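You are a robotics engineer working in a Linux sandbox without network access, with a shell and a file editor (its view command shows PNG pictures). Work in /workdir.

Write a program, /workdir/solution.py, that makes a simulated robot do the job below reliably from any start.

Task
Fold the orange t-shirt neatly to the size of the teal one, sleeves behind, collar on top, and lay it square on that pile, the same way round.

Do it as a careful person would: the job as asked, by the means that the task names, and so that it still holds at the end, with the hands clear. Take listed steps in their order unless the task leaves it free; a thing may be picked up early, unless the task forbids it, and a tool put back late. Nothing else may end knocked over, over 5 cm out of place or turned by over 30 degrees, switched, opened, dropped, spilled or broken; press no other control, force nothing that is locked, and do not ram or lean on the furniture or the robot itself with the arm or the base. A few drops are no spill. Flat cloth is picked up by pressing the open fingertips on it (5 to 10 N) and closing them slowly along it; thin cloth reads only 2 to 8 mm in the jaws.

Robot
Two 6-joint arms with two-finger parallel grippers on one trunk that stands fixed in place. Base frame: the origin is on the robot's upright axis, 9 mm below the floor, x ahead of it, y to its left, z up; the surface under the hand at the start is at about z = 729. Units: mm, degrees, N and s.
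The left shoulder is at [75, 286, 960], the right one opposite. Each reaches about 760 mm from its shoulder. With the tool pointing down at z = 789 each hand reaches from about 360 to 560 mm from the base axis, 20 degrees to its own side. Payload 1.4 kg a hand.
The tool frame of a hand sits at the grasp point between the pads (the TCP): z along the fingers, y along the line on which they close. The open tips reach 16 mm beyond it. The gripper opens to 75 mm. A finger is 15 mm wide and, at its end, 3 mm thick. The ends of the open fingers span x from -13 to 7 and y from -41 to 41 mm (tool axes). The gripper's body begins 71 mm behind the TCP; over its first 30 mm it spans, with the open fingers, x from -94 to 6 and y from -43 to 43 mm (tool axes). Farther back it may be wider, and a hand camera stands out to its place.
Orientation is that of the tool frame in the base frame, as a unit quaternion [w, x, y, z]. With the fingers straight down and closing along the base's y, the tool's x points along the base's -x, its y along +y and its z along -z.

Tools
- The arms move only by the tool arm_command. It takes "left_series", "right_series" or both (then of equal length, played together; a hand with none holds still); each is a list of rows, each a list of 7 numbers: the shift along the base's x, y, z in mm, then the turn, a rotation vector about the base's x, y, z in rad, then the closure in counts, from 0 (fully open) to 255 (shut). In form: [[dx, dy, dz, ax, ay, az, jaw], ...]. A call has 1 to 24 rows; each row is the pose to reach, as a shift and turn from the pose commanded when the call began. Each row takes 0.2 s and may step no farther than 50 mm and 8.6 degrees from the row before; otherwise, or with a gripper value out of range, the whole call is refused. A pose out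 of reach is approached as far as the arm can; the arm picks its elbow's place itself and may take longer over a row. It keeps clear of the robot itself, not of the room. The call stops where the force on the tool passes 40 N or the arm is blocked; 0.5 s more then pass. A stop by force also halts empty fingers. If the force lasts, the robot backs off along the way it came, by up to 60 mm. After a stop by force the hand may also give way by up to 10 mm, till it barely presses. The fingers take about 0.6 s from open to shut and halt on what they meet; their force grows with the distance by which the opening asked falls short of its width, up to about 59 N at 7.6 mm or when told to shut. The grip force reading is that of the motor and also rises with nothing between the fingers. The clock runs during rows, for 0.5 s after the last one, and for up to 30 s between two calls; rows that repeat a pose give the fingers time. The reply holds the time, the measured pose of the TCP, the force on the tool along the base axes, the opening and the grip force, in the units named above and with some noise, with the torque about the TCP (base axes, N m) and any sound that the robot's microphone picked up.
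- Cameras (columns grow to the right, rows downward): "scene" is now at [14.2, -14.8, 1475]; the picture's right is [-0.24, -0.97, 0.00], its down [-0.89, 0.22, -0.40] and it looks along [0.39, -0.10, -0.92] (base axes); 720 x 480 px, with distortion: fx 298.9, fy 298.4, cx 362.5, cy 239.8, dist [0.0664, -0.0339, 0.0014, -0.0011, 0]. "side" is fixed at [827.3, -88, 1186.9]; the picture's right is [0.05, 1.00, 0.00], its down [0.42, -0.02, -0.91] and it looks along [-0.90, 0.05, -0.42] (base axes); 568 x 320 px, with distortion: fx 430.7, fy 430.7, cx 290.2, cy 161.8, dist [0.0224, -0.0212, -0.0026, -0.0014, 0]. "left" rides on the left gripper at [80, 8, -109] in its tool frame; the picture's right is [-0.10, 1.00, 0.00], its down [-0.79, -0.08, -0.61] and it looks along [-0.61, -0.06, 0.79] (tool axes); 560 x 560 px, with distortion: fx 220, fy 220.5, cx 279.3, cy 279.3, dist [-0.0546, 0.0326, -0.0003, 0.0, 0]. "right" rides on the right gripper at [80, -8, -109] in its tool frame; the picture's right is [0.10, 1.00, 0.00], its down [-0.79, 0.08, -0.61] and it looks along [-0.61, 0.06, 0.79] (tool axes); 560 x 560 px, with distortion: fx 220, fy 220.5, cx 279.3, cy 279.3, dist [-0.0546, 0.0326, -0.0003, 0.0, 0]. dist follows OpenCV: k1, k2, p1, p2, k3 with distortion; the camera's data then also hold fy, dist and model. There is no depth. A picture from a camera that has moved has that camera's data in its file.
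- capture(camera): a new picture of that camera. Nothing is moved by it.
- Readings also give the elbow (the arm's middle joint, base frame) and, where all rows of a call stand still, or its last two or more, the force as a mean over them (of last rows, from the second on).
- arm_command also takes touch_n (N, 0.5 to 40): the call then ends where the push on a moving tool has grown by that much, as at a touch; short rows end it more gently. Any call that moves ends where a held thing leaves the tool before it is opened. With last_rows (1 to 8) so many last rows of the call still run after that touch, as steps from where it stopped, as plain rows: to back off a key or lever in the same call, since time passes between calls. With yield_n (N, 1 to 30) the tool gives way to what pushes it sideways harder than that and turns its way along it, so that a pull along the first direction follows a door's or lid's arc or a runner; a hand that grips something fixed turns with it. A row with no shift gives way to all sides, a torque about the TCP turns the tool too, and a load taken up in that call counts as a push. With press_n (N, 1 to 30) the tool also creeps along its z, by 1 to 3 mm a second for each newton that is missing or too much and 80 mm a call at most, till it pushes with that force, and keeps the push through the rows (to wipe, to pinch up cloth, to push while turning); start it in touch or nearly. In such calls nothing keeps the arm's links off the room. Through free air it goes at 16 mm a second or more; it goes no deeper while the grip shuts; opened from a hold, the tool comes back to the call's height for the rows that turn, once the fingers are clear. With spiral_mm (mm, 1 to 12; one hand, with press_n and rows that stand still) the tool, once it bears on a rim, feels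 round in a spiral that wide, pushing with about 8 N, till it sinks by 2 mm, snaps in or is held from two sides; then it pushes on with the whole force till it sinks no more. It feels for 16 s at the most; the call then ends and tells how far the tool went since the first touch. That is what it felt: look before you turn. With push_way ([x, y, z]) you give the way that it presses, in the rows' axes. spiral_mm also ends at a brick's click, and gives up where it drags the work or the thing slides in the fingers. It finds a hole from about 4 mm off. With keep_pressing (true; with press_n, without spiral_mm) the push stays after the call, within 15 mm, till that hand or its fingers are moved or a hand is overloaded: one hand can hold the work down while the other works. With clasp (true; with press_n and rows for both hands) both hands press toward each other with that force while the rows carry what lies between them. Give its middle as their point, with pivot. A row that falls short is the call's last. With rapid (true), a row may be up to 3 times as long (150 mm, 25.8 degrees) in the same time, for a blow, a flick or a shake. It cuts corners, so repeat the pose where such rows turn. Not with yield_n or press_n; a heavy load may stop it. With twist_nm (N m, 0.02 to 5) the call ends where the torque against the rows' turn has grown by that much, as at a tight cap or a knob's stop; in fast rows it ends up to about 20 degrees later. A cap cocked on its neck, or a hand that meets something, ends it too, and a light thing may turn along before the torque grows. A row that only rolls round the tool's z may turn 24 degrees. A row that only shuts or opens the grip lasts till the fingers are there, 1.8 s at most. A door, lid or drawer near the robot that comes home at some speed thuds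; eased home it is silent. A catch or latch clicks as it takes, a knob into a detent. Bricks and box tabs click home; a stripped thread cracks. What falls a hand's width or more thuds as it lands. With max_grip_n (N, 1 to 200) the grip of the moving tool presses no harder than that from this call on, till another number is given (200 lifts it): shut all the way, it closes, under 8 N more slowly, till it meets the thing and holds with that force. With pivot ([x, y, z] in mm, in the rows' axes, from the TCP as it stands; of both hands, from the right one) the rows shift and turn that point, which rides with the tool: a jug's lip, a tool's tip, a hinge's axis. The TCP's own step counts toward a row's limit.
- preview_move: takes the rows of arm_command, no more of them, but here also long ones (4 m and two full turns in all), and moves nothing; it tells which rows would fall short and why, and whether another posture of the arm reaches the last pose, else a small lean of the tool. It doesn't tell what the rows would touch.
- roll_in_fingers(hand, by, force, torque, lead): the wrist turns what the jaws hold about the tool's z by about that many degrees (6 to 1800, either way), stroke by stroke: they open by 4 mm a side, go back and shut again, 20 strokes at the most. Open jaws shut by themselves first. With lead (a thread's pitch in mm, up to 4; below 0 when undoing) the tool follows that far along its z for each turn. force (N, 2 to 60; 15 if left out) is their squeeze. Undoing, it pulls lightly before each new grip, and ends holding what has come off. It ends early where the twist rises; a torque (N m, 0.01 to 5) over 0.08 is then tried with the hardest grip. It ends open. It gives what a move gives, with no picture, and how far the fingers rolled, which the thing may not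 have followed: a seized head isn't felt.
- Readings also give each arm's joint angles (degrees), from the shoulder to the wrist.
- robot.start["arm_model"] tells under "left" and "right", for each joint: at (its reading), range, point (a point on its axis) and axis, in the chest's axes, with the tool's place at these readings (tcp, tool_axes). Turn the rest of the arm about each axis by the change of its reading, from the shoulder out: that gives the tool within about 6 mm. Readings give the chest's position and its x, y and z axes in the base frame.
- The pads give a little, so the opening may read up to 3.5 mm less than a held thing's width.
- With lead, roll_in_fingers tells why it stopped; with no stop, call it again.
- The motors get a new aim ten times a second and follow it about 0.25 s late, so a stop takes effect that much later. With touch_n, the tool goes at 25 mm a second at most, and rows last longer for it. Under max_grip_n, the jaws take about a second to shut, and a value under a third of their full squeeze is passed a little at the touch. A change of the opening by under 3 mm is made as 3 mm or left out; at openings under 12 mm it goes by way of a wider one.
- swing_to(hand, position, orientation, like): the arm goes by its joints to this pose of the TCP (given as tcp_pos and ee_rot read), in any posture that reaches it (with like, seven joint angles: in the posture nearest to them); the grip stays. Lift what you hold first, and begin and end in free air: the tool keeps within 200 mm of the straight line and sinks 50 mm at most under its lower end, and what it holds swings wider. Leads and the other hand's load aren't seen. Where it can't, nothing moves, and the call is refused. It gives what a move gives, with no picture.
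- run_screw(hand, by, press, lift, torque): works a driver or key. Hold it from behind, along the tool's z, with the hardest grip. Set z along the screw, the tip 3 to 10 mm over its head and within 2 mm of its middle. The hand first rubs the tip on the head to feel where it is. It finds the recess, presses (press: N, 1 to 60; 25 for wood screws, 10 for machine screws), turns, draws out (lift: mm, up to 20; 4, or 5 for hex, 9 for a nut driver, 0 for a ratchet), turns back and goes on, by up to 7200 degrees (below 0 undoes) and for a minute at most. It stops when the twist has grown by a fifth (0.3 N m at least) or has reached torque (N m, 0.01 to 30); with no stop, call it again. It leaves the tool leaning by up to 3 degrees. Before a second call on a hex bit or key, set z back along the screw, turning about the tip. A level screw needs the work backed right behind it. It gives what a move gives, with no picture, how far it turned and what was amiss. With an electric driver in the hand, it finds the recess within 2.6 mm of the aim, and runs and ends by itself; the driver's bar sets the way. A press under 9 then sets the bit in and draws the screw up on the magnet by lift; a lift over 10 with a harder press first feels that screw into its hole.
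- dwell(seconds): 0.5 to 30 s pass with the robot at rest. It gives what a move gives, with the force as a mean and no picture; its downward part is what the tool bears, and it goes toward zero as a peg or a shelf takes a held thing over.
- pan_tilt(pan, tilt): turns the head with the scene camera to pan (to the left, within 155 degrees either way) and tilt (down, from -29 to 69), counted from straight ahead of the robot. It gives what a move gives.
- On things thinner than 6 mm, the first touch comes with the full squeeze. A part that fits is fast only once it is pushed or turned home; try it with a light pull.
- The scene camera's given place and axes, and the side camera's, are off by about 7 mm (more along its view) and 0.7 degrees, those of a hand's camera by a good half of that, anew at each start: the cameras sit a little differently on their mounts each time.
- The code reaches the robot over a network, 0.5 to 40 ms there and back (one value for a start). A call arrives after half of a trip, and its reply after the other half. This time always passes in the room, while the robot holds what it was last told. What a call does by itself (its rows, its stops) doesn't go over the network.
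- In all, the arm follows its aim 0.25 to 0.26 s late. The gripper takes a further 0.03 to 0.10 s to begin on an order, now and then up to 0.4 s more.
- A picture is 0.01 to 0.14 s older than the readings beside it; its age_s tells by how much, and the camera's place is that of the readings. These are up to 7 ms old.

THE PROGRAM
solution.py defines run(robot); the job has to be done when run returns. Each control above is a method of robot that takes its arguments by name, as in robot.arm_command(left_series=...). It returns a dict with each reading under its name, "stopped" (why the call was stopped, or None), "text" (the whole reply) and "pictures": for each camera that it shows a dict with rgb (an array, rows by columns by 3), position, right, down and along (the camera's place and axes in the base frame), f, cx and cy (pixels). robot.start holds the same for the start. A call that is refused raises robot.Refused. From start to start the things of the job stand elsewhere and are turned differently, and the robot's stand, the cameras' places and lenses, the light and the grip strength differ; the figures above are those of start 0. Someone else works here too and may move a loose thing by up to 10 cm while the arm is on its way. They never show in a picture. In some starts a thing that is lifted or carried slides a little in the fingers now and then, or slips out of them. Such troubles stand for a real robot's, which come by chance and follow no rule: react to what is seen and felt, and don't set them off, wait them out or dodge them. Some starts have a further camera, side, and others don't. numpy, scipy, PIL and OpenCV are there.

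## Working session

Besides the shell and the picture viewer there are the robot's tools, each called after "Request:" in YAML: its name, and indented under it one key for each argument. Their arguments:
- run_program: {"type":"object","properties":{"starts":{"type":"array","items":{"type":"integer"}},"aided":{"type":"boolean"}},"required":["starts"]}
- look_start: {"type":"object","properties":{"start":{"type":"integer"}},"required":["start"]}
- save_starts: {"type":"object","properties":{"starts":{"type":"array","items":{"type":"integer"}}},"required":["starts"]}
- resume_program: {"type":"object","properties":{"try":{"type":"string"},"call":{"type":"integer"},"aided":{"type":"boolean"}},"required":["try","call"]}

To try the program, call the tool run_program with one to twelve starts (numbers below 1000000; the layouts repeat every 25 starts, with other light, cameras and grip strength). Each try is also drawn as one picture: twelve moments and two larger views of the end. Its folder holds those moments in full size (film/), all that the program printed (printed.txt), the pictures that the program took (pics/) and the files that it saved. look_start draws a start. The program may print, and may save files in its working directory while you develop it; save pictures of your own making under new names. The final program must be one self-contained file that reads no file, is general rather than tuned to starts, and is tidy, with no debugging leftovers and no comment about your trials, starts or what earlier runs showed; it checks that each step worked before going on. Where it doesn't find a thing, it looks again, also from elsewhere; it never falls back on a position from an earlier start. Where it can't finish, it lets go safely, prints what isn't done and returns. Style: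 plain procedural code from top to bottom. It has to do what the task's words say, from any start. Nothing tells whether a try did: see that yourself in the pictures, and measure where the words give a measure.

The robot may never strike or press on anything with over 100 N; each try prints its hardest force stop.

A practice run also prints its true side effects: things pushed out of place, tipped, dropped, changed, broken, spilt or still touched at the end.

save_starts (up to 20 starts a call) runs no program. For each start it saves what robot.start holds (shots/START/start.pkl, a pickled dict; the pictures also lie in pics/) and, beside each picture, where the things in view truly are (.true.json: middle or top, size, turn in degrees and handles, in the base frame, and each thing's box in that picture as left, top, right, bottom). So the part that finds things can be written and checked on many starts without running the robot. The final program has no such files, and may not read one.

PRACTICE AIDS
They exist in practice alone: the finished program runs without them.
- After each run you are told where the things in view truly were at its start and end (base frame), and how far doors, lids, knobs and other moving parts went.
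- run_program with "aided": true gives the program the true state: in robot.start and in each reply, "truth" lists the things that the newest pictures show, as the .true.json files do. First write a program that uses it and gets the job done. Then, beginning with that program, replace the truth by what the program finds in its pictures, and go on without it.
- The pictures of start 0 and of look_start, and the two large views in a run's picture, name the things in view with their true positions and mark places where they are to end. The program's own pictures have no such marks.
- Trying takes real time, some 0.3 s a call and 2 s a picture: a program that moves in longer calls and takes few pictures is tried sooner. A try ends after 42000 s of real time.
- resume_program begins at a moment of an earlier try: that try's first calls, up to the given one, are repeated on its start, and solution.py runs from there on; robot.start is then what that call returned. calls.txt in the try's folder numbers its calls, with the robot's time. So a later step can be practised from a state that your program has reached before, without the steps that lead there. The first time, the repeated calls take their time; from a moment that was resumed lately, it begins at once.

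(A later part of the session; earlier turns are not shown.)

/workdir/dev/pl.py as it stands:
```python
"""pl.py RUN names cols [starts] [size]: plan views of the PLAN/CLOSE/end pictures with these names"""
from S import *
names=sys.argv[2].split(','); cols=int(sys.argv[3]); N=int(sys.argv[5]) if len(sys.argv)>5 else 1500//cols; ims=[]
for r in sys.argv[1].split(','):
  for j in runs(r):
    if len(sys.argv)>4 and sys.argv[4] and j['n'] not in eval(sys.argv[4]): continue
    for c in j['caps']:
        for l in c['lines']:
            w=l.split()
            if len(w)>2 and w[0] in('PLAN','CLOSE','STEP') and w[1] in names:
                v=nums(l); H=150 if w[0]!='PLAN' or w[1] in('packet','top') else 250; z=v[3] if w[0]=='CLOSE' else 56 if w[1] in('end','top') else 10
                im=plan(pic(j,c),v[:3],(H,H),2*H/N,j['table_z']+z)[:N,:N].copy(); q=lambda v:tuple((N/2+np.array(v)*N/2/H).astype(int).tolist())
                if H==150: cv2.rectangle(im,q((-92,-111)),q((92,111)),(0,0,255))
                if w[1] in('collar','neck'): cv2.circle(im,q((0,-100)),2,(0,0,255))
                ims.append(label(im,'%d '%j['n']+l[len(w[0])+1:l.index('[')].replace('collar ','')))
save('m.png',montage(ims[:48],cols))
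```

Request:
run_program:
  starts: [707,719,720,713,736,738,741,742,746,734,749,760]
  aided: true

```text
start 707: the program ran to its end; ended at 327 s after 173 calls; force stops 0; side effects: none; picture: runs/082_start707/film.png
truly, at the start (base frame, mm): orange t-shirt middle [420.0, 0.0, 749.0], its own corners (two of the hem, then the upper outer ends) [[386.0, -14.0, 720.0], [433.0, -20.0, 720.0], [484.0, -64.0, 720.0], [384.0, 89.0, 720.0]], the middle of its top edge [474.0, 36.0, 720.0], 21% lying open; folded teal t-shirt middle [418.0, -330.0, 750.0], turned -67.0 degrees; folded blue t-shirt middle [414.0, -331.0, 729.0], turned -69.0 degrees
truly, at the end (base frame, mm): orange t-shirt middle [420.0, -353.0, 771.0], its own corners (two of the hem, then the upper outer ends) [[470.0, -273.0, 768.0], [517.0, -338.0, 770.0], [414.0, -321.0, 765.0], [457.0, -394.0, 773.0]], the middle of its top edge [534.0, -333.0, 762.0], 30% lying open; folded teal t-shirt middle [415.0, -335.0, 750.0], turned -67.0 degrees; folded blue t-shirt middle [414.0, -332.0, 729.0], turned -71.0 degrees

start 719: the program ran to its end; ended at 316 s after 167 calls; force stops 0; side effects: guest pile was pushed out of place; picture: runs/082_start719/film.png
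truly, at the start (base frame, mm): orange t-shirt middle [436.0, 367.0, 741.0], its own corners (two of the hem, then the upper outer ends) [[419.0, 335.0, 713.0], [460.0, 359.0, 713.0], [527.0, 356.0, 713.0], [354.0, 415.0, 713.0]], the middle of its top edge [458.0, 429.0, 713.0], 21% lying open
truly, at the end (base frame, mm): orange t-shirt middle [553.0, 221.0, 720.0], its own corners (two of the hem, then the upper outer ends) [[421.0, 284.0, 713.0], [490.0, 64.0, 713.0], [401.0, 95.0, 717.0], [662.0, 399.0, 743.0]], the middle of its top edge [497.0, 332.0, 713.0], 48% lying open

start 720: the program ran to its end; ended at 389 s after 176 calls; force stops 0; side effects: guest pile was pushed out of place; guest pile was pushed out of place; picture: runs/082_start720/film.png
truly, at the start (base frame, mm): orange t-shirt middle [311.0, 167.0, 755.0], its own corners (two of the hem, then the upper outer ends) [[299.0, 132.0, 727.0], [335.0, 162.0, 727.0], [403.0, 169.0, 726.0], [222.0, 201.0, 726.0]], the middle of its top edge [322.0, 231.0, 727.0], 21% lying open
truly, at the end (base frame, mm): orange t-shirt middle [552.0, 273.0, 736.0], its own corners (two of the hem, then the upper outer ends) [[490.0, 346.0, 735.0], [576.0, 365.0, 733.0], [523.0, 277.0, 731.0], [581.0, 292.0, 736.0]], the middle of its top edge [520.0, 388.0, 727.0], 31% lying open

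start 713: the program ran to its end; ended at 467 s after 249 calls; force stops 0; side effects: none; picture: runs/082_start713/film.png
truly, at the start (base frame, mm): orange t-shirt middle [502.0, 3.0, 752.0], its own corners (two of the hem, then the upper outer ends) [[478.0, 32.0, 723.0], [486.0, -15.0, 723.0], [458.0, -77.0, 723.0], [576.0, 63.0, 723.0]], the middle of its top edge [552.0, -39.0, 723.0], 21% lying open; folded teal t-shirt middle [207.0, -337.0, 753.0], turned -104.0 degrees; folded blue t-shirt middle [203.0, -335.0, 732.0], turned -106.0 degrees
truly, at the end (base frame, mm): orange t-shirt middle [224.0, -363.0, 775.0], its own corners (two of the hem, then the upper outer ends) [[330.0, -339.0, 771.0], [310.0, -432.0, 775.0], [250.0, -342.0, 770.0], [216.0, -401.0, 788.0]], the middle of its top edge [329.0, -398.0, 777.0], 27% lying open; folded teal t-shirt middle [233.0, -349.0, 753.0], turned -99.0 degrees; folded blue t-shirt middle [235.0, -348.0, 732.0], turned -103.0 degrees

start 736: the program ran to its end; ended at 345 s after 181 calls; force stops 0; side effects: none; picture: runs/082_start736/film.png
truly, at the start (base frame, mm): orange t-shirt middle [403.0, -97.0, 752.0], its own corners (two of the hem, then the upper outer ends) [[381.0, -67.0, 724.0], [386.0, -114.0, 724.0], [354.0, -174.0, 723.0], [481.0, -42.0, 723.0]], the middle of its top edge [450.0, -142.0, 724.0], 21% lying open; folded teal t-shirt middle [169.0, -407.0, 753.0], turned -107.0 degrees; folded blue t-shirt middle [168.0, -404.0, 732.0], turned -109.0 degrees
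truly, at the end (base frame, mm): orange t-shirt middle [189.0, -426.0, 775.0], its own corners (two of the hem, then the upper outer ends) [[280.0, -412.0, 769.0], [281.0, -471.0, 773.0], [121.0, -459.0, 775.0], [193.0, -447.0, 775.0]], the middle of its top edge [309.0, -440.0, 764.0], 29% lying open; folded teal t-shirt middle [194.0, -430.0, 753.0], turned -97.0 degrees; folded blue t-shirt middle [195.0, -429.0, 732.0], turned -100.0 degrees

start 738: the program ran to its end; ended at 497 s after 251 calls; force stops 0; side effects: guest tee is still touched; picture: runs/082_start738/film.png
truly, at the start (base frame, mm): orange t-shirt middle [502.0, 3.0, 758.0], its own corners (two of the hem, then the upper outer ends) [[478.0, 32.0, 729.0], [486.0, -15.0, 729.0], [458.0, -77.0, 729.0], [576.0, 63.0, 729.0]], the middle of its top edge [552.0, -39.0, 729.0], 21% lying open; folded teal t-shirt middle [207.0, -337.0, 759.0], turned -104.0 degrees; folded blue t-shirt middle [203.0, -335.0, 737.0], turned -106.0 degrees
truly, at the end (base frame, mm): orange t-shirt middle [232.0, -360.0, 781.0], its own corners (two of the hem, then the upper outer ends) [[310.0, -358.0, 781.0], [324.0, -405.0, 797.0], [245.0, -314.0, 778.0], [241.0, -406.0, 793.0]], the middle of its top edge [339.0, -391.0, 794.0], 26% lying open; folded teal t-shirt middle [238.0, -358.0, 759.0], turned -94.0 degrees; folded blue t-shirt middle [239.0, -355.0, 737.0], turned -98.0 degrees

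start 741: the program ran to its end; ended at 424 s after 199 calls; force stops 2, the hardest at 48 N; side effects: none; picture: runs/082_start741/film.png
truly, at the start (base frame, mm): orange t-shirt middle [381.0, 139.0, 744.0], its own corners (two of the hem, then the upper outer ends) [[349.0, 122.0, 715.0], [396.0, 119.0, 715.0], [451.0, 79.0, 715.0], [338.0, 224.0, 715.0]], the middle of its top edge [433.0, 179.0, 715.0], 21% lying open
truly, at the end (base frame, mm): orange t-shirt middle [676.0, -25.0, 766.0], its own corners (two of the hem, then the upper outer ends) [[738.0, 69.0, 765.0], [782.0, -5.0, 766.0], [657.0, -14.0, 760.0], [714.0, -56.0, 774.0]], the middle of its top edge [777.0, 11.0, 766.0], 30% lying open

start 742: the program ran to its end; ended at 316 s after 178 calls; force stops 0; side effects: none; picture: runs/082_start742/film.png
truly, at the start (base frame, mm): orange t-shirt middle [589.0, 38.0, 750.0], its own corners (two of the hem, then the upper outer ends) [[559.0, 58.0, 721.0], [580.0, 16.0, 721.0], [571.0, -51.0, 721.0], [643.0, 117.0, 721.0]], the middle of its top edge [649.0, 13.0, 721.0], 21% lying open; folded teal t-shirt middle [313.0, -201.0, 751.0], turned -160.0 degrees; folded blue t-shirt middle [318.0, -193.0, 730.0], turned -163.0 degrees
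truly, at the end (base frame, mm): orange t-shirt middle [615.0, -135.0, 728.0], its own corners (two of the hem, then the upper outer ends) [[767.0, -329.0, 728.0], [584.0, -368.0, 721.0], [490.0, -96.0, 721.0], [587.0, -42.0, 730.0]], the middle of its top edge [574.0, 42.0, 721.0], 69% lying open; folded teal t-shirt middle [313.0, -201.0, 751.0], turned -160.0 degrees; folded blue t-shirt middle [318.0, -193.0, 730.0], turned -163.0 degrees

start 746: the program ran to its end; ended at 388 s after 213 calls; force stops 0; side effects: none; picture: runs/082_start746/film.png
truly, at the start (base frame, mm): orange t-shirt middle [434.0, 268.0, 741.0], its own corners (two of the hem, then the upper outer ends) [[398.0, 275.0, 712.0], [433.0, 244.0, 712.0], [451.0, 179.0, 712.0], [453.0, 362.0, 712.0]], the middle of its top edge [499.0, 268.0, 712.0], 21% lying open; folded teal t-shirt middle [458.0, -170.0, 742.0], turned -94.0 degrees; folded blue t-shirt middle [457.0, -169.0, 721.0], turned -96.0 degrees
truly, at the end (base frame, mm): orange t-shirt middle [431.0, -180.0, 762.0], its own corners (two of the hem, then the upper outer ends) [[526.0, -132.0, 760.0], [538.0, -221.0, 760.0], [445.0, -156.0, 759.0], [447.0, -214.0, 769.0]], the middle of its top edge [543.0, -208.0, 776.0], 30% lying open

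start 734: the program ran to its end; ended at 344 s after 179 calls; force stops 0; side effects: none; picture: runs/082_start734/film.png
truly, at the start (base frame, mm): orange t-shirt middle [504.0, 80.0, 742.0], its own corners (two of the hem, then the upper outer ends) [[478.0, 107.0, 714.0], [489.0, 61.0, 714.0], [466.0, -3.0, 713.0], [573.0, 145.0, 713.0]], the middle of its top edge [556.0, 42.0, 714.0], 21% lying open; folded teal t-shirt middle [261.0, -183.0, 744.0], turned -136.0 degrees; folded blue t-shirt middle [262.0, -180.0, 722.0], turned -138.0 degrees
truly, at the end (base frame, mm): orange t-shirt middle [287.0, -173.0, 765.0], its own corners (two of the hem, then the upper outer ends) [[359.0, -229.0, 759.0], [333.0, -275.0, 767.0], [266.0, -143.0, 759.0], [272.0, -211.0, 770.0]], the middle of its top edge [351.0, -267.0, 766.0], 28% lying open; folded teal t-shirt middle [292.0, -183.0, 744.0], turned -137.0 degrees

start 749: the program ran to its end; ended at 328 s after 174 calls; force stops 0; side effects: none; picture: runs/082_start749/film.png
truly, at the start (base frame, mm): orange t-shirt middle [428.0, -93.0, 754.0], its own corners (two of the hem, then the upper outer ends) [[402.0, -67.0, 726.0], [413.0, -113.0, 726.0], [390.0, -176.0, 725.0], [497.0, -28.0, 725.0]], the middle of its top edge [480.0, -131.0, 725.0], 21% lying open; folded teal t-shirt middle [262.0, -382.0, 755.0], turned -126.0 degrees; folded blue t-shirt middle [266.0, -377.0, 734.0], turned -129.0 degrees
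truly, at the end (base frame, mm): orange t-shirt middle [278.0, -390.0, 778.0], its own corners (two of the hem, then the upper outer ends) [[362.0, -434.0, 775.0], [321.0, -490.0, 776.0], [260.0, -365.0, 771.0], [267.0, -426.0, 775.0]], the middle of its top edge [362.0, -474.0, 771.0], 29% lying open; folded teal t-shirt middle [287.0, -390.0, 755.0], turned -122.0 degrees; folded blue t-shirt middle [297.0, -386.0, 734.0], turned -125.0 degrees

start 760: the program ran to its end; ended at 447 s after 218 calls; force stops 0; side effects: none; picture: runs/082_start760/film.png
truly, at the start (base frame, mm): orange t-shirt middle [515.0, -43.0, 744.0], its own corners (two of the hem, then the upper outer ends) [[485.0, -21.0, 715.0], [504.0, -65.0, 715.0], [493.0, -131.0, 715.0], [572.0, 34.0, 715.0]], the middle of its top edge [574.0, -71.0, 715.0], 21% lying open; folded teal t-shirt middle [468.0, -316.0, 745.0], turned -145.0 degrees; folded blue t-shirt middle [468.0, -313.0, 723.0], turned -148.0 degrees
truly, at the end (base frame, mm): orange t-shirt middle [433.0, -316.0, 768.0], its own corners (two of the hem, then the upper outer ends) [[514.0, -377.0, 764.0], [471.0, -392.0, 767.0], [451.0, -329.0, 768.0], [447.0, -273.0, 760.0]], the middle of its top edge [467.0, -429.0, 753.0], 29% lying open; folded teal t-shirt middle [435.0, -317.0, 745.0], turned -159.0 degrees; folded blue t-shirt middle [446.0, -311.0, 723.0], turned -160.0 degrees
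```

```bash
cd /workdir/dev; python3 sum.py 082 | cut -c1-900; grep -H -E "PLAN (faults|edge)" ../runs/082_*/log.txt | sed 's/.*start//; s/.log.txt:PLAN//' | tr '\n' ';' | sed 's/  */ /g'; python3 pl.py 082 packet,top 10 "[707,720,738,741,746,760,736]" 150
```

```text
707 t327.1 make_room sp 398 HEM 287 (14 w101 m0.81) S1@65 side side S2@95 H4@107 sl sl T@128 T@144 UNNEAT push_home BAD:pile Not done: the t-shirt does not lie neatly on the pile.
713 t466.5 make_room sp 363 low1 313 low1 347 low1 515 low1 447 HEM 284 (17 w102 m0.84) S1@121 side side S2@151 H4@163 sl sl PM182:111 PM183:13 sl T@190 NEAT push_home PM222:92 PM235:3 UNNEAT BAD:pile Not done: the pile is not back in its place. Not done: the t-shirt does not lie neatly on the pile.
719 t315.9 make_room sl PM41:143 PM42:285 PM43:11 draw_nearer low1 227 low1 316 low1 340 low1 439 low2 296 HEM 282 (173 w91 m0.24) (157 w89 m0.17) sp 408 Not done: the pile is not back in its place. Not done: the t-shirt is not folded.
720 t389.1 make_room sl PM40:196 PM41:234 sp 415 HEM 287 (25 w104 m0.75) S1@74 side side S2@104 H4@116 sl sl sl PM140:228 PM141:263 PM142:10 sl sl !reach152 !reach153 !reach154 !reach155 !reach156 !reach157 !reach158 !reach159 !reach160 !reach161 !reach162 !reach163 !reach164 PM164:107 !lean165 PM165:21 make_room sl PM171:219 PM172:38 BAD:pile Not done: the pile is not back in its place. Not done: the t-shirt is not on the pile.
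734 t343.6 make_room sp 396 HEM 279 (14 w98 m0.85) S1@68 side side S2@98 H4@110 sl sl PM129:117 PM130:6 sl sl T@142 NEAT push_home PM171:101 NEAT
736 t344.9 make_room sp 391 HEM 276 (13 w98 m0.80) S1@67 side side S2@97 H4@109 sl sl PM128:136 PM129:24 sl PM133:10 sl T@141 NEAT push_home PM173:109 PM174:31 NEAT
738 t496.6 make_room sp None set_down low1 273 HEM 299 (137 w99 m0.21) (133 w99 m0.20) low2 247 HEM 251 (148 w76 m0.13) (135 w87 m0.19) HEM 256 (23 w95 m0.79) S1@133 side side S2@163 H4@175 sl miss sl PM203:114 PM204:13 sl T@211 NEAT push_home PM243:93 NEAT
741 t424.3 make_room sl PM41:151 PM42:128 sp 414 HEM 287 (20 w99 m0.78) S1@76 side side S2@106 H4@118 sl sl sl PM141:174 PM142:94 sl T@149 UNNEAT push_home PM179:13 !stopped in row 15 (right hand)180 PM186:9 !stopped in row 16 (right hand)187 PM193:136 PM194:30 BAD:pile Not done: the t-shirt does not lie neatly on the pile.
742 t315.6 make_room sp 227 !reach51 low1 353 low1 404 low1 340 sp 436 HEM 289 (159 w83 m0.18) (174 w59 m0.20) HEM 347 HEM 336 low2 346 Not done: the t-shirt is not folded.
746 t387.3 make_room sp 432 HEM 295 (27 w99 m0.83) S1@69 side !reach84 side S2@100 H4@112 sl sl T@133 PM141:16 T@143 sl T@158 PM161:10 PM163:0 T@173 PM180:4 T@183 PM193:4 NEAT push_home NEAT
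749 t327.3 make_room sp 373 HEM 274 (17 w102 m0.78) S1@66 side side S2@96 H4@108 sl sl PM127:77 PM128:5 sl T@135 NEAT push_home PM167:56 NEAT
760 t446.9 make_room sl PM37:162 PM38:19 sp 364 HEM 262 (34 w93 m0.70) S1@69 side side S2@99 H4@111 sl sl sl PM134:157 PM135:20 sl sl sl sl T@157 PM160:3 PM165:13 T@167 PM170:5 sl T@185 PM188:3 NEAT push_home NEAT
707 edge 6.0;707 edge 0.0;707 faults [30. 27. 27. 3. 6. 44. 14. 0.] 2;713 edge 26.0;713 faults [10. 11. 11. 2. 10. 22. 7. 0.] 2;713 faults [60. 32. 15. 3. 5. 22. 7. 0.] 5;734 edge 13.0;734 faults [13. 7. 7. 1. 7. 8. 5. 0.] 2;734 faults [9. 5. 5. 0. 6. 8. 5. 0.] 5;736 edge 27.0;736 faults [18. 17. 17. 1. 4. 16. 6. 0.] 2;736 faults [14. 15. 15. 1. 6. 0. 5. 0.] 5;738 edge 28.0;738 faults [ 3. 6. 4. 1. 2. 22. 5. 0.] 2;738 faults [ 9. 9. 4. 1. 3. 26. 4. 0.] 5;741 edge None;741 faults [30. 16. 16. 3. 3. 18. 7. 0.] 2;746 edge None;746 edge None;746 edge None;746 edge 13.0;746 edge 3.0;746 faults [20. 11. 11. 8. 14. 30. 5. 0.] 2;746 faults [20. 10. 10. 8. 13. 30. 5. 0.] 5;749 edge 28.0;749 faults [13. 12. 12. 8. 8. 2. 4. 0.] 2;749 faults [11. 11. 11. 8. 7. 4. 4. 0.] 5;760 edge 9.0;760 edge 4.0;760 edge 1.0;760 faults [10. 11. 11. 3. 7. 14. 6. 2.] 2;760 faults [10. 11. 11. 3. 7. 14. 6. 2.] 5;
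```

View /workdir/tmp/m.png

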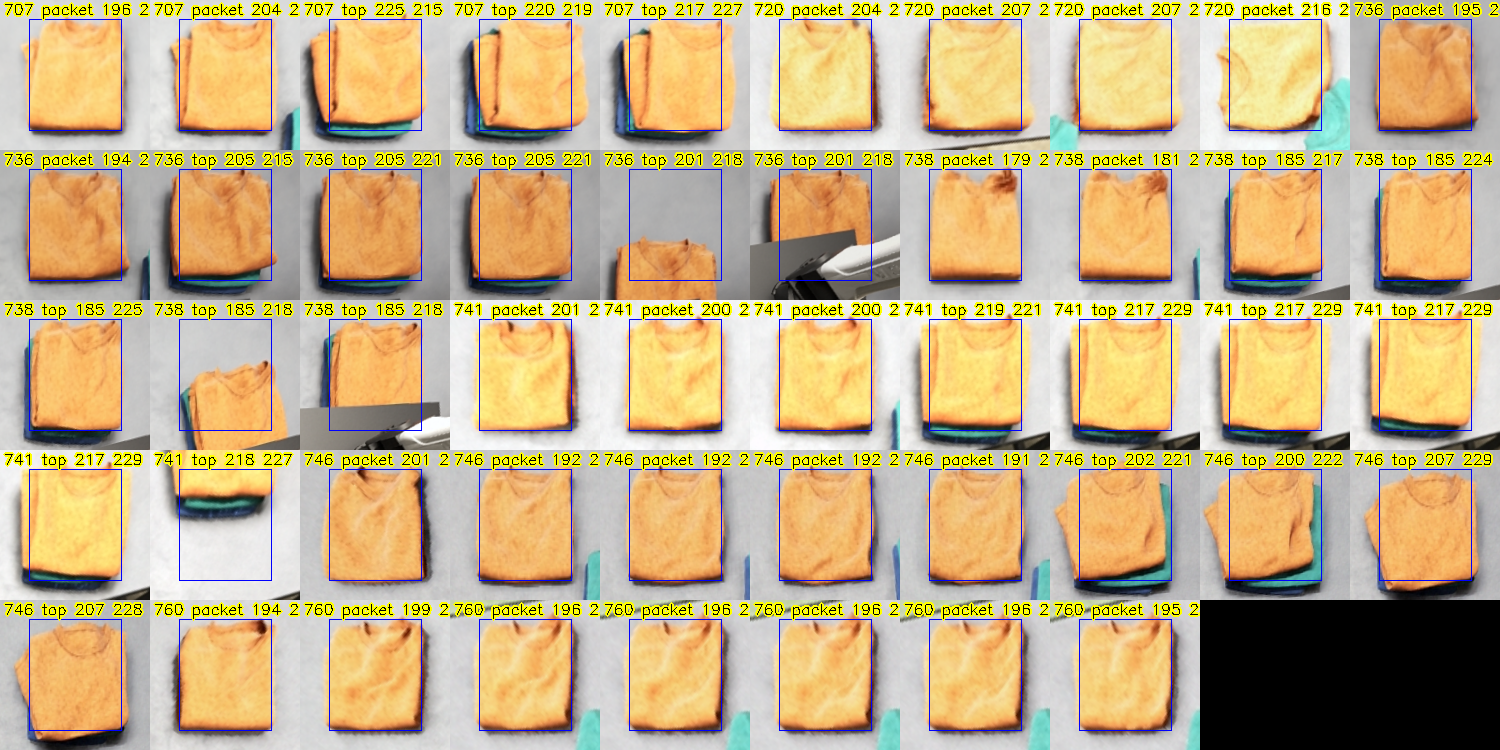

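```bash
cd /workdir/dev; ls; mkdir -p bak/r82; cp a_motion.py b_vision.py c_hands.py d_steps.py e_fold.py f_run.py bak/r82/; wc -l [a-f]_*.py; cat final.sh; cat build.sh
```

```text
S.py
a_motion.py
b_vision.py
bak
build.sh
c_hands.py
cal.pkl
cal15.pkl
common.py
d_steps.py
dbg.py
draws.py
e_fold.py
edit.py
ends.py
eye.py
f2.sh
f_run.py
fake.py
fake2.py
fake3.py
final.sh
g1.py
g2.py
h1.py
hang_outlines.pkl
kin.py
l1.py
last.sh
lay.py
layouts.pkl
lg.sh
ly.py
mkres.py
ms.py
old
p1.py
p2.py
pa.py
pe.py
pl.py
pm.py
pv.py
quiet.py
raw.py
row.py
s1.py
seq.py
show.py
sm2.py
smoke.py
st.py
steps.py
story.py
sum.py
t1.py
t10.py
t11.py
t12.py
t13.py
t14.py
t15.py
t16.py
t17.py
t18.py
t19.py
t2.py
t20.py
t21.py
t22.py
t23.py
t24.py
t25.py
t26.py
t27.py
t28.py
t29.py
t3.py
t30.py
t31.py
t32.py
t33.py
t34.py
t35.py
t36.py
t37.py
t38.py
t39.py
t4.py
t40.py
t41.py
t42.py
t43.py
t44.py
t45.py
t46.py
t47.py
t48.py
t49.py
t5.py
t50.py
t51.py
t52.py
t53.py
t54.py
t55.py
t56.py
t57.py
t58.py
t59.py
t6.py
t60.py
t7.py
t8.py
t9.py
to.sh
tr.py
tv.py
tv.sh
two.sh
v1.py
v10.py
v11.py
v12.py
v2.py
v3.py
v4.py
v5.py
v6.py
v7.py
v8.py
v9.py
ws.py
x_fling.py
x_full.py
x_guard.py
x_h4.py
x_head.py
x_job.py
x_k.py
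x_p.py
x_p2.py
x_p3.py
x_p4.py
x_res.py
x_snap.py
x_survey.py
x_t.py
x_v.py
x_y.py
zoom.py
  239 a_motion.py
  291 b_vision.py
  278 c_hands.py
  279 d_steps.py
  317 e_fold.py
  437 f_run.py
 1841 total
#!/bin/bash
cd /workdir/dev; cat [a-f]_*.py | grep -v -E '^\s*print\("(PLAN|STEP)' | sed 's/neck, width, cost = find_neck(outline, pose)/neck = find_neck(outline, pose)[0]/' | python3 -c "
import sys
s=sys.stdin.read()
s=s.replace('''    folded, size, jut = measure_folded(job, job[\"pile\"][2], ON_PILE)
    return folded, size, jut
''','''    return measure_folded(job, job[\"pile\"][2], ON_PILE)
''')
open('/workdir/solution.py','w').write(s)"
python3 -B - <<'PY'
import ast,re,sys
sys.path.insert(0,'/workdir'); import solution
s=open('/workdir/solution.py').read(); t=ast.parse(s)
for n in t.body:
    names=[n.name] if isinstance(n,ast.FunctionDef) else [x.id for tg in getattr(n,'targets',[]) for x in ast.walk(tg) if isinstance(x,ast.Name)]
    for k in names:
        if len(re.findall(r'\b%s\b'%k,s))<2 and k!='run': print('unused',k)
    if isinstance(n,ast.FunctionDef):
        st={x.id for x in ast.walk(n) if isinstance(x,ast.Name) and isinstance(x.ctx,ast.Store)}|{a.arg for a in n.args.args}
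        ld={x.id for x in ast.walk(n) if isinstance(x,ast.Name) and isinstance(x.ctx,ast.Load)}
        if st-ld-{'_'}: print('unused in',n.name,st-ld-{'_'})
print(len(s.split('\n')),'lines; longest',max(map(len,s.split('\n'))),'; over 120:',sum(len(l)>120 for l in s.split('\n')))
PY
grep -n "print(" /workdir/solution.py
#!/bin/bash
cd /workdir/dev; cat [a-f]_*.py "$@" dbg.py > ../solution.py; python3 -c "import sys; sys.path.insert(0,'/workdir'); sys.dont_write_bytecode=True; import solution"
```

```bash
cd /workdir/dev; cat f_run.py
```

```text
# ---------------------------------------------------------------- moving the pile
# Where it is in the way or hard to get at, the pile is slid aside for a while. job["home"] is where it belongs.

SLIDE_LAG, TURN_LAG = 10.0, 5.0  # by which a thing that is slid trails the hand's command
PILE_MARKS = every([-40, -20, 0, 20, 40], [-65, -45, -25, 0, 30, 50, 70])  # where the pile may be pressed to slide it


def pose_miss(pose, goal):
    return np.r_[local(pose[:2], goal), wrap(pose[2] - goal[2])]


def shifted(pose, point):
    return np.r_[placed(point, pose), pose[2]]


def slide_poses(start, goal, count):
    """Poses from the start to a little beyond the goal."""
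    shift, turn = goal[:2] - start[:2], wrap(goal[2] - start[2])
    beyond = goal + at(unit(shift) * min(SLIDE_LAG, np.linalg.norm(shift)), np.clip(turn, -TURN_LAG, TURN_LAG))
    return np.array([between(start, beyond, share) for share in np.linspace(0, 1, count)])


def overhang_of(job, pose):
    """How far a folded shirt at this pose comes into the last centimetre of the table, or beyond it."""
    return over(outside_box(placed(FOLDED_SHAPE, pose), job["table"], TABLE_SIZE).max() + 10)


def off_track(job, places, goal):
    """How far places are from the ground that the pile crosses on its way to this pose."""
    return np.min([outside_box(places, pose, PILE_SIZE) for pose in slide_poses(job["pile"], goal, 7)], 0)


def plan_pile_slide(job, goal):
    """The cost of sliding the uncovered pile to a pose, the hand with the point it presses, and the poses passed.

    Fingers that lean far, to reach far, lose their hold on it.
    """
    poses, course, choices = slide_poses(job["pile"], goal, 7), unit(local(goal[:2], job["pile"])), []
    for hand, mark in itertools.product(HANDS, PILE_MARKS):
        cost = max(pressing_cost(job, hand, place).min() + 1.5 * over(reach_of(hand, place), 590)
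                   for place in placed(mark, poses[::6]))
        off_lead = np.linalg.norm(mark - 30 * course) / 2 + abs(mark @ way(heading(course) + 90))
        choices.append((cost + off_lead, {hand: mark}, poses))
    return cheapest(choices)


def slide_pile(job, goal, tolerance):
    for _ in range(4):
        if np.all(abs(pose_miss(job["pile"], goal)) < tolerance):
            return
        cost, marks, poses = plan_pile_slide(job, goal)
        if cost > 2 * OUT_OF_REACH:
            return
        print("PLAN pile", job["pile"], goal, int(cost), marks)
        slide(job, marks, poses, -14, 0.8)
        job["pile"], job["plans"] = goal, None
        job["pile"] = see_pile(job)[0]


def make_room(job):
    """Slides the pile away from where both hands work, if it leaves them too little room."""
    crowding = choose_collar_lay(job, HANDS)[0]
    if crowding < 345:
        return
    if shut_hands(job):
        let_go(job, shut_hands(job))
    outline, _ = see_shirt(job)
    work = choose_collar_lay(dict(job, pile=np.zeros(3), plans=None), HANDS)[3]
    choices = [(crowding, job["pile"])]
    for hand in HANDS:
        goals = []
        for spot in every(np.arange(260, 686, 25), SIDE[hand] * np.arange(100, 651, 25)):
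            goal, reach = at(spot, job["pile"][2]), reach_of(hand, spot)
            brush = over(-off_track(job, outline[::4], goal).min())
            if 280 < reach < 615 and overhang_of(job, goal) == 0 and brush < 50:
                goals.append((100 + np.linalg.norm(spot - job["home"][:2]) / 2 + over(reach, 570) + 3 * brush, goal))
        for distance in (310, 350, 400, 460) if goals else ():
            effort, goal = min(goals, key=lambda entry: entry[0] + 4 * over(distance, abs(entry[1][1] - work[1])))
            choices.append((choose_collar_lay(dict(job, pile=goal, plans=None), HANDS)[0] + effort, goal))
    slide_pile(job, cheapest(choices)[1], (35, 35, 30))


def resting_pose(job):
    """Where the pile is left: at home, but a little farther out if the shirt on it would brush the shelf."""
    corners = placed(every([-1, 1], [-1, 1]) * PILE_SIZE / 2, job["home"])
    return job["home"] + [np.clip(SHELF_HALF[0] - corners[:, 0].min(), 0, 21), 0, 0]


def plan_push(job, pile):
    """The cost, the hand, its places and its orientation for pushing the pile from this pose to where it is left.

    The open fingers push one edge with their flat side, or lean until their sloping side stands upright.
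    """
    goal, choices = resting_pose(job), []
    need = local(goal[:2], pile)
    run = abs(need).max()
    normal, turn = np.sign(need) * (abs(need) == run), np.clip(wrap(goal[2] - pile[2]), -0.12 * run, 0.12 * run)
    depth = abs(normal) @ PILE_SIZE / 2
    edge = np.clip(depth * (normal - need / run) + 2 * turn * normal[::-1] * [-1, 1], -45, 45) - (depth + 4) * normal
    start, end = placed(edge, pile), placed(edge, np.r_[goal[:2], pile[2] + turn])
    inward = pile[2] + heading(normal[::-1])
    off_course = abs(wrap(GRIP_YAWS - inward - turn))
    awry = 6 * np.minimum(off_course + abs(GRIP_LEANS - 45), 180 - off_course + abs(GRIP_LEANS + 5))
    for hand, short in itertools.product(HANDS, (0, 10, 20, 30)):
        places = np.r_[[start - 30 * way(inward)], np.linspace(start, end - min(short, run / 2) * way(inward), 4)]
        strains = [strain(dict(job, pile=goal), hand, above(job, place, 14), GRIP_ROTS) for place in places]
        cost = awry + np.max(strains, 0) / 2
        choices.append((cost.min() + 3 * short, hand, places, GRIP_ROTS[cost.argmin()]))
    return cheapest(choices)


def push_home(job):
    """Pushes the pile back to where it belongs. The shirt that covers it shows how far it has got."""
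    if at_home(job, 36):
        return
    offset = pose_miss(job["pile"], measure_on_pile(job)[0])
    for _ in range(4):
        cost, hand, places, rot = plan_push(job, job["pile"])
        if at_home(job, 36) or cost > 2 * OUT_OF_REACH:
            return
        print("PLAN push", job["pile"], pose_miss(job["pile"], job["home"]), int(cost), hand)
        clear = places[-1] + places[0] - places[1]
        route = [(places[0], 55)] + [(place, 15) for place in (*places, clear)] + [(clear, 55)]
        if hover(job, {hand: (places[0], rot)}, 75):
            carry(job, {hand: [(above(job, *point), rot) for point in route]}, [40, 12, 10, 10, 10, 10, 15, 25])
        let_go(job, [hand], 75)
        job["pile"] = shifted(measure_on_pile(job)[0], offset[:2]) + [0, 0, offset[2]]


def at_home(job, tolerance=48):
    miss = pose_miss(job["pile"], job["home"])
    return np.linalg.norm(miss[:2]) < tolerance and abs(miss[2]) < 28


# ---------------------------------------------------------------- stacking
# The folded shirt keeps its shape when it is drawn by one side, near the fold, along the line from its middle.

FOLDED_SIZE = np.array([187.0, 217.0])
BESIDE_PILE = np.array([224.0, 156.0])  # where it starts, on the pile's left (side 1) or, mirrored, on its right
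DRAW_GRIP = np.array([-75.0, -50.0])
DRAW_ROUTE = [(0.03, 50), (0.14, 92), (0.3, 112), (0.45, 124), (0.58, 130), (0.7, 130), (0.82, 120), (0.91, 100),
              (1, 66)]  # share of the way, height
STRETCH = np.array([14.0, 12.0])  # how far the cloth spreads out beyond the pinch once it is let go
TUG_ROUTE = [(0.15, 80), (0.7, 86), (1, 66)]
ON_PILE = PILE_HEIGHT + 10
FOLDED_MARK = (0, -25)  # where the folded shirt is pressed to slide it
PATS = np.r_[every([-45, -15, 15, 45], [-74]), every([45, 15, -15, -45], [-92])]


def measure_folded(job, collar, height):
    """The pose and size of the folded shirt whose collar points about this way, and how far anything sticks out."""
    outline, picture = see_shirt(job, height)
    edge = outline[~behind_shelf(picture, outline, job["table_z"] + height)][::3]
    shape = (FOLDED_SHAPE - FOLDED_SHAPE.min(0)) / np.ptp(FOLDED_SHAPE, axis=0) - 0.5
    doubt = 12 if 3 * len(edge) > 0.9 * len(outline) else 1.5

    def misses(guess):
        return np.r_[distance_to(local(edge, guess), shape * guess[3:]), 20 * over(abs(guess[2] - collar), 35),
                     (guess[3:] - FOLDED_SIZE) / doubt]

    guesses = [np.r_[outline.mean(0), collar + turn, FOLDED_SIZE] for turn in (-25, 0, 25)]
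    fits = [least_squares(misses, guess, loss="soft_l1", f_scale=3, max_nfev=40) for guess in guesses]
    best = min(fits, key=lambda fit: fit.cost).x
    if best[3] > best[4] and abs(best[2] - collar) > 22:  # it has turned the other way, and this is a quarter turn off
        collar = best[2] - 90 * np.sign(best[2] - collar)
        best = least_squares(misses, np.r_[best[:2], collar, FOLDED_SIZE], loss="soft_l1", f_scale=3, max_nfev=40).x
    return best[:3], best[3:], outside_box(outline, best, best[3:]).max()


def measure_on_pile(job):
    folded, size, jut = measure_folded(job, job["pile"][2], ON_PILE)
    print("PLAN top %.0f %.0f %.0f" % (*size, jut), job["pile"], pose_miss(folded, job["pile"]))
    return folded, size, jut


def slide_folded(job, start, goal):
    """Slides the folded shirt round the pile toward the goal, as far as one hand can. Gives its heading."""
    poses = slide_poses(start, goal, 13)
    first, last = local(poses[[0, -1], :2], job["pile"])
    radii = np.linspace(np.linalg.norm(first), np.linalg.norm(last), len(poses))
    points = radii[:, None] * way(heading(first) + np.linspace(0, wrap(heading(last) - heading(first)), len(poses)))
    outward = points - np.clip(points, -PILE_SIZE / 2, PILE_SIZE / 2)
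    points += over(125, np.linalg.norm(outward, axis=-1, keepdims=True)) * unit(outward)
    limit = np.divide(TABLE_SIZE, 2) - 110
    poses[1:, :2] = placed(np.clip(local(placed(points[1:], job["pile"]), job["table"]), -limit, limit), job["table"])
    _, hand, count = cheapest((pressing_rots(job, hand, FOLDED_MARK, poses[:count])[0] - 12 * count, hand, count)
                              for hand in HANDS for count in (13, 9, 5))
    slide(job, {hand: FOLDED_MARK}, poses[:count])
    return poses[count - 1, 2]


def waiting_pose(job, start, berth):
    """The pose nearest to this one at which the folded shirt is out of the pile's way to its berth."""
    spots = every(np.arange(260, 701, 20), np.arange(-600, 601, 20))
    room = np.minimum(off_track(job, spots, berth) - 20, free_room(job, spots))
    cost = (np.linalg.norm(spots - start[:2], axis=-1) + 20 * over(150, room)
            + np.min([reach_cost(hand, spots) for hand in HANDS], 0))
    return at(spots[cost.argmin()], start[2])


def draw_grip(job, hand, point, folded):
    """The cost and the orientation of a pinch at this point of the folded shirt's side, the outer finger lower."""
    side, start, end = -np.sign(point[0]), placed(point, folded), placed(point, job["pile"])
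    cost = 3 * pressing_cost(job, hand, start) + abs(wrap(2 * (GRIP_YAWS - folded[2] + side * 15))) / 2
    for share, height in DRAW_ROUTE[-3::2]:
        cost += strain(job, hand, above(job, start + share * (end - start), height), GRIP_ROTS) / 2
    return (cost.min() + 3 * over(260, end[0]),
            turned(at(way(folded[2] - side * 15), 0), side * 10) @ GRIP_ROTS[cost.argmin()])


def plan_draw(job):
    """Where the pile best stands for the folded shirt to be drawn onto it, and by which hand and from which side."""
    home, choices = resting_pose(job), []
    roomy_side = np.sign(local(job["table"][:2], home)[0])
    for shift in range(-200, 241, 40):
        berth = shifted(home, (0, shift))
        effort = shift and 40 + max(0.2 * shift, -0.5 * shift) + plan_push(job, berth)[0] + 8 * overhang_of(job, berth)
        for hand, side in itertools.product(HANDS, (1, -1)):
            start = shifted(berth, BESIDE_PILE * [side, 1])
            cost = (draw_grip(dict(job, pile=berth), hand, DRAW_GRIP * [side, 1], start)[0]
                    + min(pressing_cost(job, slider, placed(FOLDED_MARK, start)).min() for slider in HANDS) / 2
                    + 8 * overhang_of(job, start) + over(reach_of(hand, berth[:2]), 560))
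            choices.append((cost + effort + 300 * (side != roomy_side), berth, hand, side))
    return cheapest(choices)[1:]


def draw_route(job, hand, point, folded, rot, profile):
    """The route, in the pile's frame, by which the shirt, pinched at this point in this orientation, lands square.

    Fingers that lean toward the collar or close askew make the shirt swing round; the route bows out to undo that.
    """
    side, start = -np.sign(point[0]), local(placed(point, folded), job["pile"])
    lean, twist = rot[:2, 2] @ way(folded[2]), side * wrap(2 * (heading(rot[:, 1]) - 90 - folded[2])) / 2
    veer = wrap(heading(BESIDE_PILE) - heading((start - point) * [side, 1] - STRETCH))
    swing = np.clip(11 * lean + 0.25 * max(twist + 16, -8) + 0.7 * veer, -1, 10)
    spread = STRETCH + lean * np.array([-23, 19]) + swing * np.array([1, -2])
    if profile is TUG_ROUTE:
        swing, spread = 0, STRETCH / 2
    course = point + spread * [side, 1] - start
    bow = 0.018 * swing * side * np.array([course[1], -course[0]])
    print("PLAN bow %.1f" % swing, bow, spread)
    points = [start + share * course + np.sin(np.pi * share) * bow for share, _ in profile]
    return np.array([(*step, height + sag_of(hand, placed(step, job["pile"])))
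                     for step, (_, height) in zip(points, profile)])


def edge_beside(job, hand, outward):
    """How far outward from between the fingertips the hand's camera sees the shirt's edge; None if it sits too low."""
    picture, tip = job["robot"].capture(camera=hand)["pictures"][hand], tip_of(measured(job, hand))
    eye, frame, offsets = picture["position"], at(tip, outward), np.arange(-20.0, 41)
    if eye[2] < tip[2] + 77:
        return None
    strip = np.dstack(np.meshgrid(np.sign(local(eye[:2], frame)[0]) * np.arange(6, 19, 3), offsets))
    red, _, blue = resample(picture, placed(strip, frame), tip[2] + 4).T
    redness = np.median((red - blue) / (red + blue + 20), 0)
    return offsets[np.argmax(np.cumsum(redness - (redness[:15].mean() + redness.min()) / 2))]


def draw_onto_pile(job, folded, size, hand, side, profile):
    """Pinches the shirt's side through all layers and draws it square onto the pile. False if the pinch missed."""
    pile, point, misses = job["pile"], (DRAW_GRIP - (size - FOLDED_SIZE) / 2) * [side, 1], job["misses"]
    rot, gap = draw_grip(job, hand, point, folded)[1], 60 if misses else 56
    pressed = press_on(job, {hand: (placed(point, folded), rot)}, gap)
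    edge = edge_beside(job, hand, folded[2] - side * 90) if pressed else None
    print("PLAN edge", edge)
    if edge is not None and not 7 < edge < 26:
        shift = np.array([side * np.clip(16 - edge, -14, 18), 0])
        pressed = press_on(job, {hand: (placed(point + shift, folded), rot)}, gap)
        point = point + shift / 2
    if not take_hold(job, [hand], pressed):
        return False
    if not holds(job, hand, 5.5) and misses < 2:
        job["misses"] = misses + 1
        let_go(job, [hand], 56)
        return False
    route = draw_route(job, hand, point, folded, rot, profile)
    rots = {hand: turned(UP, wrap(pile[2] - folded[2]) / 2 - 3 * side) @ rot}
    if follow(job, pile, {hand: route}, rots, [9] * len(route)):
        end = route[-1, :2]
        short = end - local(tip_of(measured(job, hand))[:2], pile)
        follow(job, pile, {hand: [(*(end + short * over(1 - 6 / np.linalg.norm(short))), ON_PILE)]}, rots, [9])
    let_go(job, [hand], 50)
    return True


def pat_down(job):
    """Presses the fold flat with the open fingertips, where a hand can get at it."""
    pile = job["pile"]
    askew = abs(wrap(2 * (GRIP_YAWS - pile[2]))) / 2
    choices = []
    for hand in HANDS:
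        places = [place for place in placed(PATS, pile)
                  if (pressing_cost(job, hand, place) + askew).min() < 60 and place[0] > 215]
        cost = sum(pressing_cost(job, hand, place) - 200 for place in places) + 4 * askew
        choices.append((cost.min(), hand, places, GRIP_ROTS[cost.argmin()]))
    _, hand, places, rot = cheapest(choices)
    if places:
        if hover(job, {hand: (places[0], rot)}, 75):
            pats = [(above(job, place, height), rot) for place in places for height in (100, 60, 40, 40, 100)]
            carry(job, {hand: pats}, [40, 20, 8, 8, 25] * len(places))
        let_go(job, [hand], 75)


def square_up(job, hand, side):
    """Draws the shirt on if it fell short on the pile, and pats it down."""
    for _ in range(2):
        folded, size, _ = measure_on_pile(job)
        short = local(folded[:2], job["pile"]) @ unit(BESIDE_PILE * [side, 1])
        if short < 14 or outside_box(placed(DRAW_GRIP * [side, 1], folded), job["pile"], PILE_SIZE) > -15:
            break
        draw_onto_pile(job, folded, size, hand, side, TUG_ROUTE)
    pat_down(job)


def lay_on_pile(job, collar):
    """Brings the folded shirt beside the pile and from there on top of it. False if it isn't neat enough for that."""
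    berth, hand, side = plan_draw(job)
    berthed = False
    for attempt in range(10):
        folded, size, jut = measure_folded(job, collar, 12)
        if np.any(abs(size - PILE_SIZE) > [24, 30]) or jut > 20:
            print("PLAN packet %.0f %.0f %.0f" % (*size, jut), folded)
            break
        if not berthed and off_track(job, placed(FOLDED_SHAPE, folded), berth).min() > 10:
            slide_pile(job, berth, (20, 20, 10))
            berthed = True
        start = shifted(job["pile"] if berthed else berth, BESIDE_PILE * [side, 1])
        print("PLAN packet %.0f %.0f %.0f" % (*size, jut), folded, pose_miss(folded, start), hand, side)
        if not berthed:
            collar = slide_folded(job, folded, waiting_pose(job, start, berth))
        elif np.any(abs(pose_miss(folded, start)) / [25, 25, 6] > max(1, attempt / 3)):
            collar = slide_folded(job, folded, start)
        elif draw_onto_pile(job, folded, size, hand, side, DRAW_ROUTE):
            square_up(job, hand, side)
            return True
    return False


def lies_neatly(job, slack):
    """Whether the shirt lies smooth and square on the pile, of its size, collar in the middle, nothing sticking out."""
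    (folded, size, jut), picture, height = measure_on_pile(job), look(job), job["table_z"] + ON_PILE + 5
    miss, excess = abs(pose_miss(folded, job["pile"])), size - PILE_SIZE
    off_edges, overhang = miss[:2] + abs(excess) / 2, miss[:2] + excess / 2
    off_middle = collar_offset(picture, shifted(folded, (0, size[1] / 2)), height)
    faults = [(max(abs(excess)), 19), (max(off_edges), 21), (max(overhang), 18), (miss[2], 7), (jut, 13),
              (off_middle, 29), (creasing(picture, folded, size, height), 13), (stray_teal(job, picture), 15)]
    print("PLAN faults", np.array(faults)[:, 0].round(), slack)
    return all(fault < limit + slack for fault, limit in faults)


def take_off_pile(job):
    """Puts the shirt, which lies badly on the pile, back on the table."""
    for _ in range(4):
        if not shut_hands(job):
            draw_nearer(job, see_shirt(job, ON_PILE)[0])


# ---------------------------------------------------------------- the job

LAST_RETRY = 1200.0  # seconds after which the shirt is no longer taken off the pile to be folded anew
PATIENCE = 2000.0  # seconds after which no new attempt is begun


def fold_and_stack(job):
    """One attempt, from the shirt as it lies. Gives what is still not done, or None."""
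    hold = take_by_hem(job)
    collar_lay = hold and lay_collar(job, *hold)
    side_lay = collar_lay and fold_first_side(job, hold[0], *collar_lay)
    if not side_lay:
        return "the t-shirt is not folded"
    collar = fold_second_side(job, *side_lay)
    if collar is None:
        return "the t-shirt's sides are not folded"
    collar = fold_in_half(job, collar)
    if collar is None:
        return "the t-shirt is not folded in half"
    if not lay_on_pile(job, collar):
        make_room(job)
        return "the t-shirt is not on the pile"
    may_retry = job["reply"]["clock"] < LAST_RETRY
    neat = lies_neatly(job, slack=2 * min(job["reply"]["clock"] / LAST_RETRY, 1))
    if neat or not may_retry:
        push_home(job)
    if neat and lies_neatly(job, slack=5):
        return None
    job["given_up"] = not may_retry
    if may_retry:
        take_off_pile(job)
        make_room(job)
    return "the t-shirt does not lie neatly on the pile"


def keep_trying(job):
    """Makes attempts until the job is done or has taken too long. Gives what is still not done, or None."""
    undone = "the t-shirt is not folded"
    while undone and not job["given_up"] and job["reply"]["clock"] < PATIENCE:
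        try:
            undone = fold_and_stack(job)
        except LookupError as trouble:
            undone = f"the t-shirt is not on the pile ({trouble})"
            job["given_up"] = not shut_hands(job)
            if shut_hands(job):  # it may hang from a hand, out of sight beside the table
                set_down(job)
    return undone


def tidy_up(job):
    """Lets go of the unfinished shirt and, if the way is clear, slides the pile back to its place."""
    if shut_hands(job):
        let_go(job, shut_hands(job))
    if not at_home(job):
        outline, _ = search(job, find_shirt)
        if outline is None or off_track(job, outline, job["home"]).min() > 20:
            slide_pile(job, job["home"], (20, 20, 10))


def run(robot):
    job = {"robot": robot, "reply": robot.start, "adrift": set(), "camera_fix": np.zeros(6), "head": None,
           "table_z": 729.0, "pile": None, "down": None, "keepers": [], "plans": None, "misses": 0, "given_up": False}
    job["aim"] = {hand: (*measured(job, hand), 75) for hand in HANDS}
    try:
        park(job)
        survey(job)
        make_room(job)
        undone = keep_trying(job)
        if undone:
            tidy_up(job)
        if not at_home(job):
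            print("Not done: the pile is not back in its place.")
    except (LookupError, robot.Refused) as trouble:
        undone = f"the t-shirt is not on the pile ({trouble})"
        if shut_hands(job):
            set_down(job)
            let_go(job, HANDS)
    print(f"Not done: {undone}." if undone else "The t-shirt lies folded on the pile.")
```

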